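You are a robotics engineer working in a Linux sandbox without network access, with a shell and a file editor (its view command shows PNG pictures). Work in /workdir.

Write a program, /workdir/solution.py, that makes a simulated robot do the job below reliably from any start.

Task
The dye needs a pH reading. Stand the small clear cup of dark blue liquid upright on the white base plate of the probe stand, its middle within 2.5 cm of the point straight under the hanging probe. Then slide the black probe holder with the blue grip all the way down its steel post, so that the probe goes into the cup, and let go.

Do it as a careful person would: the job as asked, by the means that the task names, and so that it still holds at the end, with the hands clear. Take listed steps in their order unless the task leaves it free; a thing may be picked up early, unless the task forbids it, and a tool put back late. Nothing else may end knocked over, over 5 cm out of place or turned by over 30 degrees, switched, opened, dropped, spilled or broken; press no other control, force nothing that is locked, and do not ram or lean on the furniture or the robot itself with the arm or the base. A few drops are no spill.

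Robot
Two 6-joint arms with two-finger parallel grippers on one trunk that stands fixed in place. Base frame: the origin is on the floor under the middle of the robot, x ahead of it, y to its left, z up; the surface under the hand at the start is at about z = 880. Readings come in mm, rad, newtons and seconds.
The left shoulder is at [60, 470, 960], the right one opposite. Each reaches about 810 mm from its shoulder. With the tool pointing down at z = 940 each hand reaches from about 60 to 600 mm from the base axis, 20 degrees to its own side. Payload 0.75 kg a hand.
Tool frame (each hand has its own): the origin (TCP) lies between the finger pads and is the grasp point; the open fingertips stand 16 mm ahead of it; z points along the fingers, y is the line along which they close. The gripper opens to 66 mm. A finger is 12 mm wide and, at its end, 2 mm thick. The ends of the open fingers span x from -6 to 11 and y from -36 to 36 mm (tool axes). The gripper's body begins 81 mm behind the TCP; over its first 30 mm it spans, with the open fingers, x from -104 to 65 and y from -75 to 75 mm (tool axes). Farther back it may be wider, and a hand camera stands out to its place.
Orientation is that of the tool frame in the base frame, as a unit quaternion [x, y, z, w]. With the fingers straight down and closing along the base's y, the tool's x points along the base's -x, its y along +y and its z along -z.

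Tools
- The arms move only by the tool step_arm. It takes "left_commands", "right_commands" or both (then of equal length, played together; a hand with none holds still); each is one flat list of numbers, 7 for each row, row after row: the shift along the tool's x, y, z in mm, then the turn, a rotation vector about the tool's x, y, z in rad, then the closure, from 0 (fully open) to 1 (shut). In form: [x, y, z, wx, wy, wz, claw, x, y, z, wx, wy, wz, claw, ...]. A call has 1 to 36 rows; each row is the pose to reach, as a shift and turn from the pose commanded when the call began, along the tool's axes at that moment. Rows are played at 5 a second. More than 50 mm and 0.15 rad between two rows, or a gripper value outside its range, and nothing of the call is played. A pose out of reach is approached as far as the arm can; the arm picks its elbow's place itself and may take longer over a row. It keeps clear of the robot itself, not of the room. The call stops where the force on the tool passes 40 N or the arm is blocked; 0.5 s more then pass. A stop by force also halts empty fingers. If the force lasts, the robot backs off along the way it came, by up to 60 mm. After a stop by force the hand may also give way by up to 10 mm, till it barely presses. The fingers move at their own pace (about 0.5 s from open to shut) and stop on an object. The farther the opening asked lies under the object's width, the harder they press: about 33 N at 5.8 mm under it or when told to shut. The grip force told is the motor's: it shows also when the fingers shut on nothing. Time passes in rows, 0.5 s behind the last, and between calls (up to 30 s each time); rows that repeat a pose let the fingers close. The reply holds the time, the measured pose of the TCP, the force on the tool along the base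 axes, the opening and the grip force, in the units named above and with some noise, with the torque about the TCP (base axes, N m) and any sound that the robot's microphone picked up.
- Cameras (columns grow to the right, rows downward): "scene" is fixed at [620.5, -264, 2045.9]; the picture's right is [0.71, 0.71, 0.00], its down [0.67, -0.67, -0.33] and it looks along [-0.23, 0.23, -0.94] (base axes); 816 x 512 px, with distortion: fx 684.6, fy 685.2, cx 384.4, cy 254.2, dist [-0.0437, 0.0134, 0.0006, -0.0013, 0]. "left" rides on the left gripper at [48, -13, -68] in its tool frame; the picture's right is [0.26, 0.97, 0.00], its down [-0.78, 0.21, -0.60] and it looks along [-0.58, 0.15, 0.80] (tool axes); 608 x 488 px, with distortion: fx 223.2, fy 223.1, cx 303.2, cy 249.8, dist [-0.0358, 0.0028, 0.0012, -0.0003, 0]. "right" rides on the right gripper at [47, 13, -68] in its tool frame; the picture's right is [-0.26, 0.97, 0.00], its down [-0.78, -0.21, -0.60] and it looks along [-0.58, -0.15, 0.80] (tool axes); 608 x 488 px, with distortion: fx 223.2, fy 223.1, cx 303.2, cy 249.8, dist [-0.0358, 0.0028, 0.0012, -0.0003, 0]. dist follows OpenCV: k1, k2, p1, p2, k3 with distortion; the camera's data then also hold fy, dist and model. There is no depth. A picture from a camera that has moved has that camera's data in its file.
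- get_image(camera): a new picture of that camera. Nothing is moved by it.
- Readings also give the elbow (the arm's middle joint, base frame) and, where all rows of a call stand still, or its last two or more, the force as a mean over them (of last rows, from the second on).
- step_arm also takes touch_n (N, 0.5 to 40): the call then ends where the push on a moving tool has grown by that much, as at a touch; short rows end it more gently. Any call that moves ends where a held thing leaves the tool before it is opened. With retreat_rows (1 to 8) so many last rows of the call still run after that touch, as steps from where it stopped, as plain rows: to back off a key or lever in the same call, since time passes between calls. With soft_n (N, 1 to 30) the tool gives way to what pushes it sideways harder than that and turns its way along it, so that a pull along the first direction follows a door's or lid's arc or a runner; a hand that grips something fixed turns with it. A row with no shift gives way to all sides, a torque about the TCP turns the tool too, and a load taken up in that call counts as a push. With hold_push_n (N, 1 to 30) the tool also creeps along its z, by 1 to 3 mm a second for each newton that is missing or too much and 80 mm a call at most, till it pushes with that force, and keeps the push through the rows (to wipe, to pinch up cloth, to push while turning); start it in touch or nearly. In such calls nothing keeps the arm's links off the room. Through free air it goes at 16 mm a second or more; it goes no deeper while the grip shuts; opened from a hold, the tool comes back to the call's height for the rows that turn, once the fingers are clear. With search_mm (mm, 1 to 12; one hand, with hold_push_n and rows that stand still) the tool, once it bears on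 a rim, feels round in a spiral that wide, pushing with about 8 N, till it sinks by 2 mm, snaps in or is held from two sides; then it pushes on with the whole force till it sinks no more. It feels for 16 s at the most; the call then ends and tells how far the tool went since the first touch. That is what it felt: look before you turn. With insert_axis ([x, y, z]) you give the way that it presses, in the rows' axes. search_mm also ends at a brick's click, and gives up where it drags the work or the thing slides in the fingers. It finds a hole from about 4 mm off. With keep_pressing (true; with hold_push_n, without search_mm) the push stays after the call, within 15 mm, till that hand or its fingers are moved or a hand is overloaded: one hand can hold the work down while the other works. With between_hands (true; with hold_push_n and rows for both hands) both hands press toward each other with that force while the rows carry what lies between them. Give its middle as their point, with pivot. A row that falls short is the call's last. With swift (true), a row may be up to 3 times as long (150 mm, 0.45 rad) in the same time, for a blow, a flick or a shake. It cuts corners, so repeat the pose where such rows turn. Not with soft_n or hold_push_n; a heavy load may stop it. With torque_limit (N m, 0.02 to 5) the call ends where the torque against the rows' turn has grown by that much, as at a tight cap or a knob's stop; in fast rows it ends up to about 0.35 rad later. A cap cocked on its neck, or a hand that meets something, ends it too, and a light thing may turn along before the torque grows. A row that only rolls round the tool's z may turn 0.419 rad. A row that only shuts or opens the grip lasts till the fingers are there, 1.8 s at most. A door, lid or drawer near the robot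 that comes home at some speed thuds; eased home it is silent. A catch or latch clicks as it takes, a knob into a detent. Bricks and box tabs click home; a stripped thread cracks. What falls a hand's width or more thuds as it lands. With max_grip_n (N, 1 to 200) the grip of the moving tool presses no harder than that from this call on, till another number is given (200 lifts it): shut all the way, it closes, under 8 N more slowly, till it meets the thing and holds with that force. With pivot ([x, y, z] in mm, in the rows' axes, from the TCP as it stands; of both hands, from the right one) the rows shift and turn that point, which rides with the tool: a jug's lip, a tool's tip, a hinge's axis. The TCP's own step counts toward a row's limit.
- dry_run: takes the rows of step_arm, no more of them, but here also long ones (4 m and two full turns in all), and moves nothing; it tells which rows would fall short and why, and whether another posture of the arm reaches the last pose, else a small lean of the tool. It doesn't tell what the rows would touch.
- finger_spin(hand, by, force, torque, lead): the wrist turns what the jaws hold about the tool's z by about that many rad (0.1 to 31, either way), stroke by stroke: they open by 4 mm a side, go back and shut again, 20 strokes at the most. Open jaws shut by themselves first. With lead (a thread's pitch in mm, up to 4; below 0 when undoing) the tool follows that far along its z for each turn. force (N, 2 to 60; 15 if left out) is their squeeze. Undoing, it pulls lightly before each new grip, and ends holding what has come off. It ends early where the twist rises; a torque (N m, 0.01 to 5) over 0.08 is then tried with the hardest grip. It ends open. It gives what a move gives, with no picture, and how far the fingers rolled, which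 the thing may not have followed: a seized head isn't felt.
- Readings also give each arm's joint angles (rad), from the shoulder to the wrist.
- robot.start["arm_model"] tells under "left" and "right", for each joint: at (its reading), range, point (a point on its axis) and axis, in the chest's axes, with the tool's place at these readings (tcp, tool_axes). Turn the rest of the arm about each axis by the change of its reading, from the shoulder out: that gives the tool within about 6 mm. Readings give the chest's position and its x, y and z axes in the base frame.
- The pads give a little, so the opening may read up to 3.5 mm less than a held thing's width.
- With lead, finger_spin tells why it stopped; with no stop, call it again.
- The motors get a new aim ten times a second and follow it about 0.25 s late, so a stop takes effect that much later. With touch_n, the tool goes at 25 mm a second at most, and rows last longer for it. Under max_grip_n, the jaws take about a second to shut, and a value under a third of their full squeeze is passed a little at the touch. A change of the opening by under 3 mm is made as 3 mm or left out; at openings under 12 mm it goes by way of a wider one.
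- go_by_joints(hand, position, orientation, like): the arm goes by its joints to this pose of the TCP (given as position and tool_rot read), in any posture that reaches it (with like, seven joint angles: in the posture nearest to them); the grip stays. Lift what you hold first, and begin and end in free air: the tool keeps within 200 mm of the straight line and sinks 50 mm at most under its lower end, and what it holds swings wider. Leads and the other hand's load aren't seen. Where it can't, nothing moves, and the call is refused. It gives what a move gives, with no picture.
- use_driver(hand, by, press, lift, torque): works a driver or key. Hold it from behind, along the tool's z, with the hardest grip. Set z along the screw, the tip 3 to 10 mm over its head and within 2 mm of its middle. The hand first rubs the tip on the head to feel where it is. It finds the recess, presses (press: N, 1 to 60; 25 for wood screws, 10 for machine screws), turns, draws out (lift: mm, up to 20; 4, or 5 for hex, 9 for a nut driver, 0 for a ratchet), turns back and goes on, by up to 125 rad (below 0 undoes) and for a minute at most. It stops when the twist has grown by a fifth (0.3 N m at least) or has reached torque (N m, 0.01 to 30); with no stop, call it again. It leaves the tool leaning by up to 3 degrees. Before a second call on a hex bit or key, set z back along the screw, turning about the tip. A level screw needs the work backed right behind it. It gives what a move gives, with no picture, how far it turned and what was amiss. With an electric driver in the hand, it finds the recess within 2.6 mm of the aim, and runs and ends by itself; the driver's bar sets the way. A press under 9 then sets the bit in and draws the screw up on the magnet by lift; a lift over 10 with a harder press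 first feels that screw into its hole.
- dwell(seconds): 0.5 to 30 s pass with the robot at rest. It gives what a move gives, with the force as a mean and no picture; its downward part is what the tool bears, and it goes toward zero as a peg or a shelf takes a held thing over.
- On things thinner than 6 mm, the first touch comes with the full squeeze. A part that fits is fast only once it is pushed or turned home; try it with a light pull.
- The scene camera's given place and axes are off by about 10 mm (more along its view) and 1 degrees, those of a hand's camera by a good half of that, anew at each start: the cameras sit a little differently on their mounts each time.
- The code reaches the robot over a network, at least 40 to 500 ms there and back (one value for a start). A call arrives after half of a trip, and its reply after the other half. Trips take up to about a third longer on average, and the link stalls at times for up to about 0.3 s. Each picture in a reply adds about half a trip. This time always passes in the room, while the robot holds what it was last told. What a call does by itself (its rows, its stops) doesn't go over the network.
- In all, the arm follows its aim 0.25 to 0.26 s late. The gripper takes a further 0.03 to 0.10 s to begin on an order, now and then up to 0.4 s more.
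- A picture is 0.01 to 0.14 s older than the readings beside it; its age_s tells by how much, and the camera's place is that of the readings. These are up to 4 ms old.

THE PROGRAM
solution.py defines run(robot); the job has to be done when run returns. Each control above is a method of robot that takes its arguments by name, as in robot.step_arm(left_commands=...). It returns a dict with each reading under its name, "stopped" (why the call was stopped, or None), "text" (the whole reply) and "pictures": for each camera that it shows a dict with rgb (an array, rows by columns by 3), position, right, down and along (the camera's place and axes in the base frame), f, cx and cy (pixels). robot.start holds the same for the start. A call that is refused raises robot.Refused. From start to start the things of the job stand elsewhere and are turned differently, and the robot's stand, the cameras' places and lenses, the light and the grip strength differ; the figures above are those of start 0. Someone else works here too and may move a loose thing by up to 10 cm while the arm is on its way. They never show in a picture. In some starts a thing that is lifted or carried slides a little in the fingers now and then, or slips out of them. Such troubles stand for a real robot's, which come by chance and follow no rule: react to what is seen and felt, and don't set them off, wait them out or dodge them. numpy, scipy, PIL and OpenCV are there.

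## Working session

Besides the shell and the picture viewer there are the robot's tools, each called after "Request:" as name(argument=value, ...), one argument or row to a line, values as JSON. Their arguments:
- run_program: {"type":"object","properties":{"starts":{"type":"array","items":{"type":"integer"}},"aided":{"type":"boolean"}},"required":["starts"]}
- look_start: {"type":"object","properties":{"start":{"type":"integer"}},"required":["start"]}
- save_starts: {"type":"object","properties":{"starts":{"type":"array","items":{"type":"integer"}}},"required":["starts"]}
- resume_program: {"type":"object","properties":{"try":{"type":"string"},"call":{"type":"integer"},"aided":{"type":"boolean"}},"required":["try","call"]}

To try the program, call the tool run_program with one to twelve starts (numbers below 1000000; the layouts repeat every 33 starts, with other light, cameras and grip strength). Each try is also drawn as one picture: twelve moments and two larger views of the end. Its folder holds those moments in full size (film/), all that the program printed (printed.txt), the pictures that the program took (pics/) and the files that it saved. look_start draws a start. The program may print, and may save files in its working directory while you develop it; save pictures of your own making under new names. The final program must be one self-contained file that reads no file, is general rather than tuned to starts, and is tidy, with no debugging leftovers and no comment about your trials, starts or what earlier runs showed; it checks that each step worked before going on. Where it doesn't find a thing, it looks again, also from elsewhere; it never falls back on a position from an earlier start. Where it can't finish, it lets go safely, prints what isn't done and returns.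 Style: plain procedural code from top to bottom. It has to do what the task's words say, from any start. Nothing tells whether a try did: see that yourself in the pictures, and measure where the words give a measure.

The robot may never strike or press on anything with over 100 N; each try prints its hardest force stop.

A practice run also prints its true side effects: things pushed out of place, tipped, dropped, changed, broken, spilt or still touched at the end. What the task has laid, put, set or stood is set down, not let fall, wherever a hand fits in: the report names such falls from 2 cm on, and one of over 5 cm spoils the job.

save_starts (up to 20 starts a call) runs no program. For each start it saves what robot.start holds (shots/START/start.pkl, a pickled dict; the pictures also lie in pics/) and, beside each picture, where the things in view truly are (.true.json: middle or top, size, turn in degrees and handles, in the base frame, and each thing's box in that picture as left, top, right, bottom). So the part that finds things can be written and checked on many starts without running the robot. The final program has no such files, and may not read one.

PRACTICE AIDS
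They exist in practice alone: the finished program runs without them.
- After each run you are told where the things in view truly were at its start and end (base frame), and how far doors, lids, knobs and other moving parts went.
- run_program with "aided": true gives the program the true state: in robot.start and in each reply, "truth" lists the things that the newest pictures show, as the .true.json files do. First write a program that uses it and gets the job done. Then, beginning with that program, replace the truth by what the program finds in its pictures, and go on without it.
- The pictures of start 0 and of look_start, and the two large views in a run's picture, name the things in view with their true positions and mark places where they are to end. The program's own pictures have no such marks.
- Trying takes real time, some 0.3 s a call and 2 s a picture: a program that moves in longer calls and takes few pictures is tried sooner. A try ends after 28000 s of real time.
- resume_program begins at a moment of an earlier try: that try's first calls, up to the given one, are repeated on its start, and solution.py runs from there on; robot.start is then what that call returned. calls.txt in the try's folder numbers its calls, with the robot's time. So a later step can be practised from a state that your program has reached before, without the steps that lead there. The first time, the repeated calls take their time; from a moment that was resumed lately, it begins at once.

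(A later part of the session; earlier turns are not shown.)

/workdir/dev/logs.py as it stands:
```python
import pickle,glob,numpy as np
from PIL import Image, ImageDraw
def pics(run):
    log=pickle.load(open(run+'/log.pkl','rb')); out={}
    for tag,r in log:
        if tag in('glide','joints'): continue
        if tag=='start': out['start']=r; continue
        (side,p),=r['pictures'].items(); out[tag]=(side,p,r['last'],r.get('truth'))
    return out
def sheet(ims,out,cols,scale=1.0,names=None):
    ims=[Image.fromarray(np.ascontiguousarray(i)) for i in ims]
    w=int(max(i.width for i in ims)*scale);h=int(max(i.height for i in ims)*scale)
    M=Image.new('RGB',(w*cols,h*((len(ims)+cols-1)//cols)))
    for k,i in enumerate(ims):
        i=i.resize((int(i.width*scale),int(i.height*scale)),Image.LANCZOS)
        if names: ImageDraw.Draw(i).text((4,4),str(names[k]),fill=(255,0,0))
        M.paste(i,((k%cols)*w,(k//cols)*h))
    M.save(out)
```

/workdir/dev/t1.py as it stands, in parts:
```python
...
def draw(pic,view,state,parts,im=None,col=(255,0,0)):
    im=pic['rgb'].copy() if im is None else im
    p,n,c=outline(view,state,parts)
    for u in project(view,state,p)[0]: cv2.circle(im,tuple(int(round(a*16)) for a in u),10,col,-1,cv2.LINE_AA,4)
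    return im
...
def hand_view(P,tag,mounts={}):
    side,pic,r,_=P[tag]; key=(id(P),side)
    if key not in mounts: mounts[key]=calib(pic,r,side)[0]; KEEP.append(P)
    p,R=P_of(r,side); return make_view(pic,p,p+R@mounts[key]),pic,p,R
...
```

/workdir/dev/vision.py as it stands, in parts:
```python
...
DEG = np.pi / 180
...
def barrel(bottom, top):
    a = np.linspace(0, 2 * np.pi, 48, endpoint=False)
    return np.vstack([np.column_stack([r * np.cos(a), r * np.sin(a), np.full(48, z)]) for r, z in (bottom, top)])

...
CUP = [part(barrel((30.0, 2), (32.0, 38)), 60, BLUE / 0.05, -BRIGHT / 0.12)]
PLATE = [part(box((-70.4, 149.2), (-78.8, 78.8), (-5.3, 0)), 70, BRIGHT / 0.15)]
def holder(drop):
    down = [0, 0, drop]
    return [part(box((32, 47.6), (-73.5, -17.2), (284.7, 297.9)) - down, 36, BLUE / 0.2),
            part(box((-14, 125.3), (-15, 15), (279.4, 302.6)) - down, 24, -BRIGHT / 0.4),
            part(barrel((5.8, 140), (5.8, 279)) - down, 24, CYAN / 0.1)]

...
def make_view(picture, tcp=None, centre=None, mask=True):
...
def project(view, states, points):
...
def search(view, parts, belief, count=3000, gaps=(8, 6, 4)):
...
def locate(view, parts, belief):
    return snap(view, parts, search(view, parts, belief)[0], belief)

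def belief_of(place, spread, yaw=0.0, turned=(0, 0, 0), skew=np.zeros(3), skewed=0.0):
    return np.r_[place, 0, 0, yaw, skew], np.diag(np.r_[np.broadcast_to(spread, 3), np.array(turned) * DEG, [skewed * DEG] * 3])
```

View /workdir/pics/a.png

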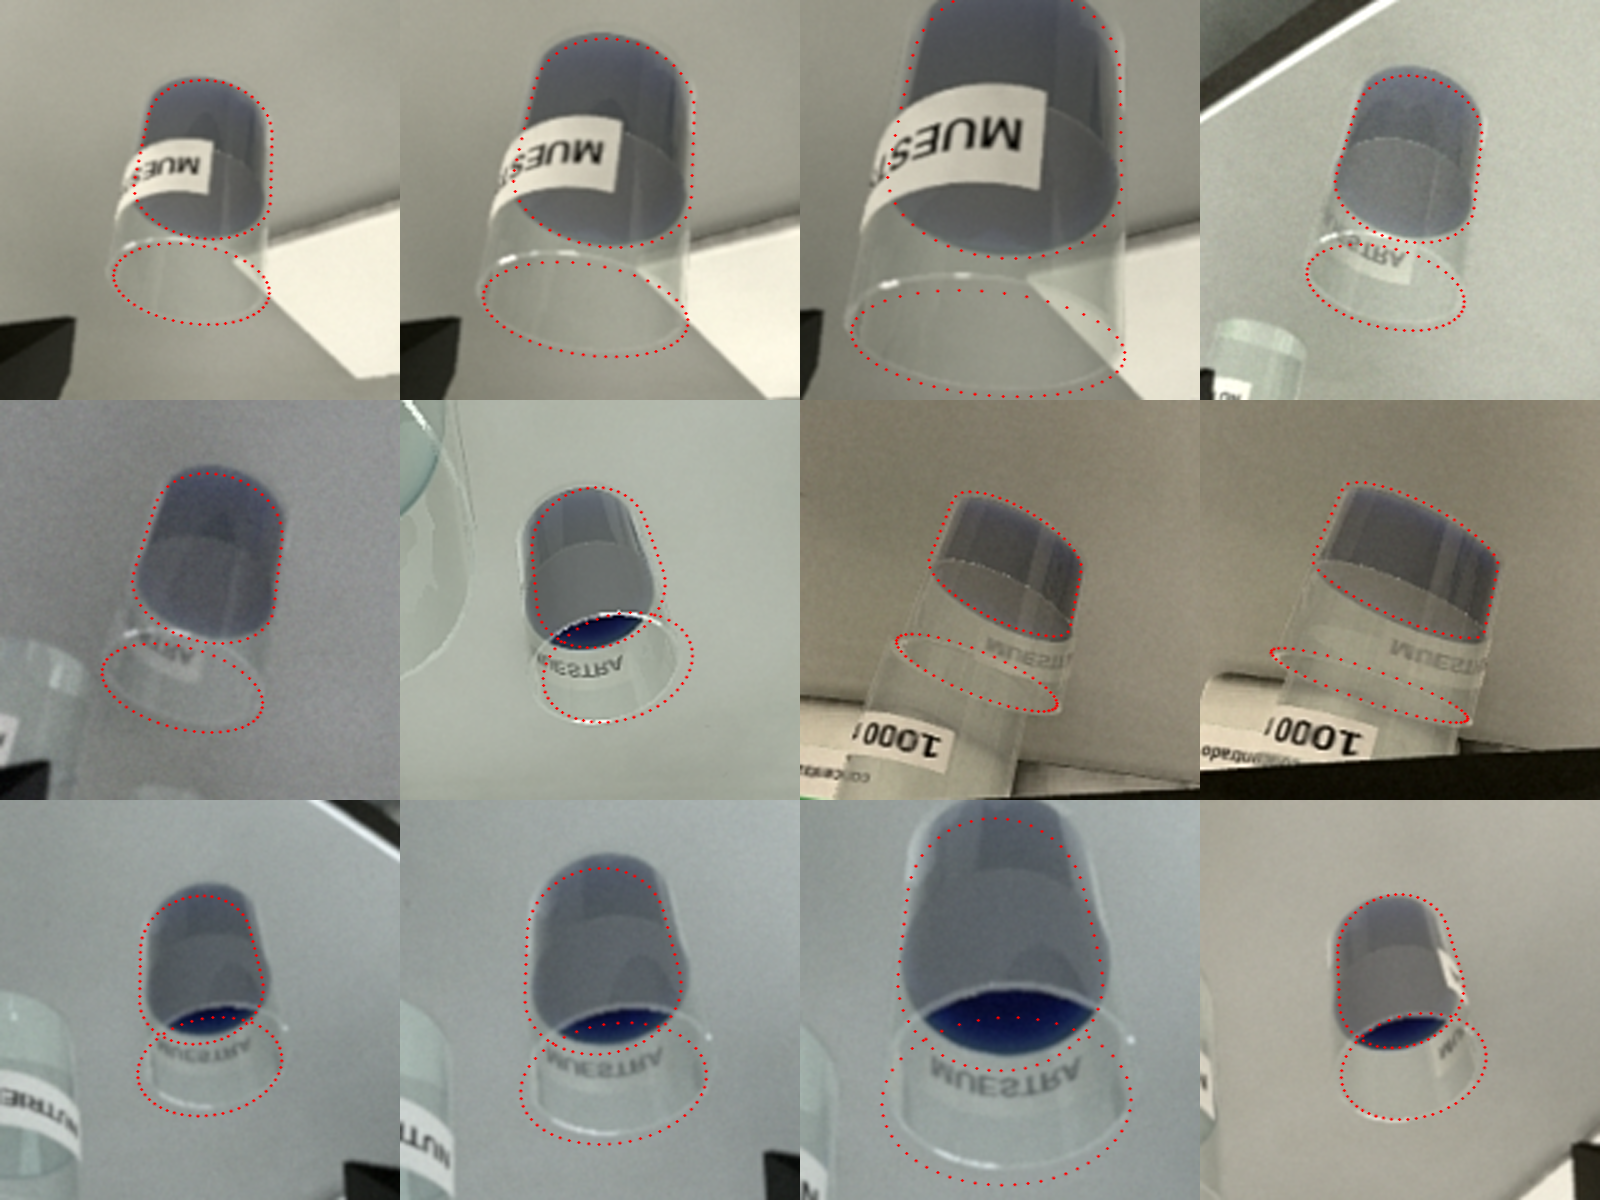

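```bash
cd /workdir; cat >> dev/vision.py <<'E'

def scan(view, parts, belief, steps, gap=5):
    mean, root = belief
    rough = []
    for step in steps:
        start = (mean + step, root)
        if np.abs(project(view, start[0], parts[0]['corners'])[0].mean(axis=0) / view['image'].shape[1::-1] - 0.5).max() < 0.55:
            rough.append(search(view, parts, start, 250, (gap, gap)))
    rough.sort(key=lambda pair: -pair[1])
    return [locate(view, parts, (np.r_[state[:2], mean[2:5], state[5], mean[6:]], root)) for state, _ in rough[:5]]

def grid(xs, ys, yaws=(0,)):
    return [np.array([x, y, 0, 0, 0, yaw * DEG, 0, 0, 0]) for x in xs for y in ys for yaw in yaws]
E
cat > dev/t5.py <<'E'
from t1 import *
import json
ims=[]
for s in range(33):
    d=pickle.load(open(f'shots/{s}/start.pkl','rb')); pic=d['pictures']['scene']
    T={t['name']:t for c in ('scene','left','right') for t in json.load(open(f'shots/{s}/pics/000_{c}.true.json'))['things']}
    G=np.array(T['pH meter stand']['top']); C=np.array(T['sample cup']['centre']); v=make_view(pic,mask=False); t=time.time()
    F=scan(v,CUP,belief_of([0,0,880],(16,16,3)),grid(range(280,760,45),range(-450,500,45))); F.sort(key=lambda f:-f['score']); f=F[0]
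    oth=[g['score'] for g in F if np.linalg.norm(g['state'][:2]-f['state'][:2])>25]; t1=time.time()
    parts=holder(0)[:2]+PLATE
    H=scan(v,parts,belief_of([0,0,892],(16,16,6),turned=(0,0,8),skewed=0.5),grid(range(420,760,45),range(-100,450,45),(-25,0,25))); H.sort(key=lambda f:-f['score']); h=H[0]
    oh=[g['score'] for g in H if np.linalg.norm(g['state'][:2]-h['state'][:2])>25]
    print(s,'cup',f['state'][:2]-C[:2],'%.2f'%f['score'],'next %.2f'%max(oth+[0]),'| stand',h['state'][:3]-G,'yaw %.1f'%np.degrees(h['state'][5]),'%.2f'%h['score'],'next %.2f'%max(oh+[0]),'t %.1f %.1f'%(t1-t,time.time()-t1))
E
python3 dev/t5.py
```

```text
0 cup [ 8.1 -6.4] 0.63 next 0.00 | stand [7.3 1.7 1.4] yaw -0.1 0.88 next 0.00 t 1.9 5.2
1 cup [ 17.2 -17.8] 0.34 next 0.00 | stand [  6.6 -11.8   0.1] yaw 0.9 0.88 next 0.00 t 1.8 4.6
2 cup [  1.4 -11.1] 0.81 next 0.00 | stand [ 1.9 -9.9  1.7] yaw -0.3 0.92 next 0.00 t 1.8 5.2
3 cup [-2.4 10.5] 0.99 next 0.00 | stand [-9.3 -1.1 -4.6] yaw -0.7 0.94 next 0.00 t 2.1 5.0
4 cup [19.6  3.1] 1.00 next 0.00 | stand [16.4  5.1  4.7] yaw -0.3 0.92 next 0.00 t 1.9 4.5
5 cup [-15.1   4.8] 1.00 next 0.00 | stand [-9.   9.9  1.4] yaw 0.5 0.91 next 0.00 t 1.8 4.8
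6 cup [ 1.  -2.5] 0.72 next 0.00 | stand [10.3 -2.3  4.9] yaw -0.8 0.96 next 0.00 t 1.7 4.4
7 cup [ -7.1 -16.5] 0.75 next 0.00 | stand [ -1.7 -15.   -4.6] yaw 0.1 0.98 next 0.00 t 2.0 5.6
8 cup [-3.6 -5.4] 0.87 next 0.00 | stand [-7.7  1.7 -0.6] yaw 0.4 0.89 next 0.00 t 1.9 4.9
9 cup [-10.7 -18.1] 0.76 next 0.00 | stand [-14.   -1.2   1.2] yaw 1.5 0.90 next 0.00 t 1.6 5.1
10 cup [ -3.8 -11. ] 0.81 next 0.00 | stand [  1.7 -13.5  -0.6] yaw -1.8 0.96 next 0.00 t 1.8 4.8
11 cup [-1.8 16.3] 1.00 next 0.00 | stand [-1.5 14.5 -0.8] yaw 0.1 0.82 next 0.00 t 1.6 4.1
12 cup [-14.4 -10.1] 0.58 next 0.00 | stand [-23.2   1.4  -5.2] yaw 0.8 0.74 next 0.00 t 1.5 4.2
13 cup [ 2.5 -8.3] 0.83 next 0.00 | stand [ 8.6 -6.3 -2.1] yaw -1.6 0.86 next 0.00 t 1.6 4.1
14 cup [20.3 29.5] 0.68 next 0.00 | stand [ 7.7  6.2 -2.7] yaw -0.8 0.92 next 0.00 t 1.6 4.1
15 cup [ 10.  -22.5] 0.57 next 0.00 | stand [  1.1 -10.1  -0.2] yaw -0.1 0.73 next 0.00 t 1.5 3.9
16 cup [-11.1  14.1] 1.00 next 0.00 | stand [-11.6   5.9  -5.1] yaw 0.5 0.93 next 0.00 t 1.5 4.0
17 cup [ -3.  -14.8] 0.91 next 0.00 | stand [-0.4 -6.1  2.9] yaw -0.1 0.91 next 0.00 t 1.4 4.0
18 cup [-3.8 -2. ] 0.58 next 0.00 | stand [-4.7 -4.7 -5. ] yaw -0.3 0.95 next 0.00 t 1.6 3.9
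19 cup [-5.8 18.4] 0.63 next 0.00 | stand [ 9.1 19.6 -2.6] yaw -0.8 0.95 next 0.00 t 1.3 3.9
20 cup [-0.9 30.6] 0.78 next 0.00 | stand [ 6.5 20.2 -3.2] yaw 0.7 0.97 next 0.00 t 1.6 3.8
21 cup [15.1  0. ] 0.74 next 0.00 | stand [12.6 13.4  5.4] yaw -0.7 0.71 next 0.00 t 1.4 3.9
22 cup [18.6  1.1] 0.90 next 0.00 | stand [13.5  1.6  5.5] yaw -0.2 0.91 next 0.00 t 1.5 3.9
23 cup [13.7  1.6] 0.99 next 0.00 | stand [16.2  0.3  2.1] yaw -0.7 0.95 next 0.00 t 1.6 3.8
24 cup [-7.7  0.9] 0.74 next 0.00 | stand [-7.7 -6.5 -2.6] yaw 0.1 0.63 next 0.00 t 1.5 3.8
25 cup [-18.6   0.5] 0.78 next 0.00 | stand [-8.6  3.2 -2. ] yaw -0.0 0.93 next 0.00 t 1.6 4.0
26 cup [-33.2  -4.5] 0.99 next 0.00 | stand [-14.8   3.6   2.8] yaw 0.6 0.81 next 0.00 t 1.6 3.9
27 cup [ 9.7 10.2] 1.00 next 0.00 | stand [10.6  5.3 -4.7] yaw -0.9 0.87 next 0.00 t 1.6 3.7
28 cup [15.  -6.9] 0.78 next 0.00 | stand [ 8.9  2.3 -2.1] yaw 0.3 0.94 next 0.00 t 1.6 4.1
29 cup [-12.1   1.6] 0.58 next 0.00 | stand [-2.7 -2.5  0.9] yaw -0.1 0.96 next 0.00 t 1.6 4.0
30 cup [10.7 17.9] 1.00 next 0.00 | stand [ 9.3 12.9 -1. ] yaw -0.2 0.76 next 0.00 t 1.5 3.7
31 cup [ 6.4 -0.2] 1.00 next 0.00 | stand [  0.1 -11.7  -4.7] yaw 0.4 0.79 next 0.00 t 1.5 4.1
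32 cup [  7.9 -19.9] 0.92 next 0.00 | stand [ 9.6 -8.6  1. ] yaw -0.3 0.86 next 0.00 t 1.5 4.2
```

```bash
cd /workdir; cat > dev/t6.py <<'E'
from t1 import *
def widen(f,place,skew):
    cov=f['root']@f['root'].T+np.diag(np.r_[[place]*3,0,0,0,[skew*DEG]*3]**2)
    w,v=np.linalg.eigh(cov); return f['state'],v*np.sqrt(np.maximum(w,0))
rng=np.random.default_rng(1); ims=[]
for run in sorted(glob.glob('runs/011_*')):
    P=pics(run); T={t['name']:t for t in P['start']['truth']}; G=np.array(T['pH meter stand']['top']); C=np.array(T['sample cup']['centre']); C[2]=880
    v,pic,p,R=hand_view(P,'cup1'); t=time.time()
    guess=C+np.r_[rng.uniform(-80,80,2),0]; b=belief_of(guess,(18,18,8),skewed=2.5)
    r=range(-135,140,45); F=scan(v,CUP,b,grid(r,r)); f=max(F,key=lambda f:f['score']); t=time.time()-t
    far=[g for g in grid(range(-225,230,45),range(-225,230,45)) if np.linalg.norm((guess+g[:3]-C)[:2])>120]
    false=max(g['score'] for g in scan(v,CUP,b,far) if np.linalg.norm((g['state'][:3]-C)[:2])>70)
    out=f"{run[-7:]} t {t:.1f} false {false:.2f}"
    for tag in ('cup1','cup2','cup3'):
        v,pic,p,R=hand_view(P,tag)
        if tag!='cup1': f=locate(v,CUP,widen(f,1.2,0.25))
        out+=f"\n    {f['state'][:3]-C} skew {np.degrees(f['state'][6:])} sd {np.sqrt((f['root']**2).sum(1))[[0,1,2,6,7,8]]/[1,1,1,DEG,DEG,DEG]} {f['score']:.2f}" if tag!='cup2' else ''
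    v1=hand_view(P,'cup1')[0]; s=locate(v1,PLATE+holder(0),belief_of(G,12,skewed=3))
    print(out,'| stand',s['state'][:3]-G,np.degrees(s['state'][6:]),'%.2f'%s['score'])
    im=draw(pic,v,f['state'],CUP)
    for q in project(v,f['state'],barrel((35,85),(35,85))[:48:2])[0]: cv2.circle(im,tuple(int(a*16) for a in q),8,(255,255,0),-1,cv2.LINE_AA,4)
    ims.append(im[10:240,210:440])
sheet(ims,'pics/a.png',4,1.8)
E
python3 dev/t6.py
```

```text
_start1 t 0.7 false 0.36
    [-3.4 -6.1  8.2] skew [2.6 2.1 0.3] sd [6.9 6.5 5.4 1.7 1.8 2.3] 0.62
    [-12.7 -11.4   8.5] skew [ 2.6  2.7 -2.5] sd [1.9 1.8 1.6 1.1 1.1 1.3] 0.57 | stand [-1.6 -4.2 10.7] [ 3.   0.9 -0.9] 0.86
start15 t 0.6 false 0.28
    [-2.6  1.3 -0.2] skew [-0.7  1.2 -0.4] sd [6.8 6.4 5.2 1.7 1.8 2.4] 0.77
    [-2.1  2.9  0.6] skew [-1.3  2.   1.1] sd [2.1 1.9 1.6 0.9 1.2 1.3] 0.70 | stand [3.5 1.4 3.1] [-2.2  1.9  2.9] 0.44
_start2 t 0.6 false 0.18
    [0.9 5.6 0.8] skew [ 1.2 -0.9  0.6] sd [7.  6.7 5.1 1.8 1.8 2.4] 0.79
    [3.1 8.6 3.6] skew [ 1.5 -1.5  1.1] sd [1.9 1.8 1.6 0.9 1.1 1.4] 0.75 | stand [-1.3  0.1 -4.9] [ 0.9 -2.2 -1.7] 0.20
start20 t 0.7 false 0.12
    [ 4.7  8.9 -1.7] skew [ 0.8 -0.6  0.9] sd [7.2 6.  5.  1.7 1.8 2.4] 0.70
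    [1.3 4.6 0.8] skew [ 0.1 -0.3 -0.1] sd [2.  1.8 1.6 0.9 1.1 1.4] 0.68 | stand [-0.4  1.8 -0.4] [-0.4 -0.2 -0.5] 0.01
start21 t 0.7 false 0.41
    [-4.3 -9.8  3.1] skew [-0.7  2.1 -0.8] sd [7.2 6.4 5.3 1.7 1.9 2.4] 0.83
    [-12.2 -12.3   2.5] skew [-1.3  3.9 -1.3] sd [2.  1.8 1.6 1.  1.2 1.4] 0.79 | stand [-2.  -6.3  8.2] [-1.7  3.2  2.8] 0.40
start23 t 0.6 false 0.26
    [-5.9 -4.4 -4.8] skew [1.  0.3 0.5] sd [7.5 8.4 4.9 1.8 1.7 2.4] 0.76
    [-1.1 -3.1 -2.1] skew [ 2.5 -0.3 -1.5] sd [3.  2.7 1.5 1.1 1.1 1.4] 0.72 | stand [-0.3  5.  -2. ] [ 3.3 -0.5 -1.9] 0.49
start28 t 0.6 false 0.26
    [-9.2 11.   1.6] skew [-1.8 -0.4 -0.5] sd [8.1 7.8 5.2 1.8 1.8 2.4] 0.81
    [-2.  -2.7  1.8] skew [-3.6 -1.4 -2.6] sd [3.1 2.5 1.7 0.9 1.2 1.4] 0.77 | stand [0.1 3.2 3.5] [-3.  -1.1 -1.5] 0.67
_start3 t 0.6 false 0.38
    [-1.8 -0.4 11. ] skew [4.1 1.6 1.5] sd [6.7 6.4 5.1 1.7 1.8 2.3] 0.81
    [-10.1  -4.6  11.5] skew [ 4.2  2.1 -1.2] sd [1.7 1.6 1.4 1.  1.  1.3] 0.78 | stand [-6.  -4.6 12.4] [ 3.6  1.5 -0.8] 0.38
start32 t 0.6 false 0.03
    [-0.9  9.  -2.9] skew [ 1.2 -0.7  0.6] sd [7.2 6.9 5.1 1.8 1.9 2.4] 0.64
    [ 2.5 11.5 -1.2] skew [ 2.2 -2.   0.2] sd [2.1 1.9 1.6 0.9 1.2 1.4] 0.71 | stand [ 7.7  9.2 -2.5] [ 3.5 -4.3 -3.5] 0.22
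_start4 t 0.6 false -0.04
    [ 1.7 -6.2 -3.1] skew [-0.5 -1.4 -0.9] sd [7.9 8.5 5.1 1.9 1.8 2.4] 0.63
    [ 3.7 -6.8 -1.1] skew [ 0.1 -1.5 -2.2] sd [3.5 2.9 1.7 1.1 1.3 1.5] 0.63 | stand [-0.9  0.5 -2.2] [ 0.8 -1.  -1.6] 0.54
_start7 t 0.7 false 0.08
    [-3.   0.3 -2.2] skew [-0.9  1.2 -0.7] sd [7.4 6.4 5.1 1.7 1.8 2.4] 0.67
    [-5.3 -1.3  2. ] skew [-1.9  1.8 -0.4] sd [1.9 1.7 1.5 0.9 1.1 1.4] 0.62 | stand [ 3.5 -1.7  5.3] [-2.4  0.9  2.1] 0.24
_start9 t 0.6 false 0.25
    [-3.1  0.2  1.2] skew [-0.   1.7 -0.4] sd [6.7 6.8 5.1 1.7 1.8 2.4] 0.78
    [-4.3 -1.   2. ] skew [-0.5  2.1 -0.3] sd [1.9 1.8 1.4 0.9 1.1 1.3] 0.75 | stand [ 1.9 -0.7  5.4] [-0.7  0.9  0.6] 0.40
```

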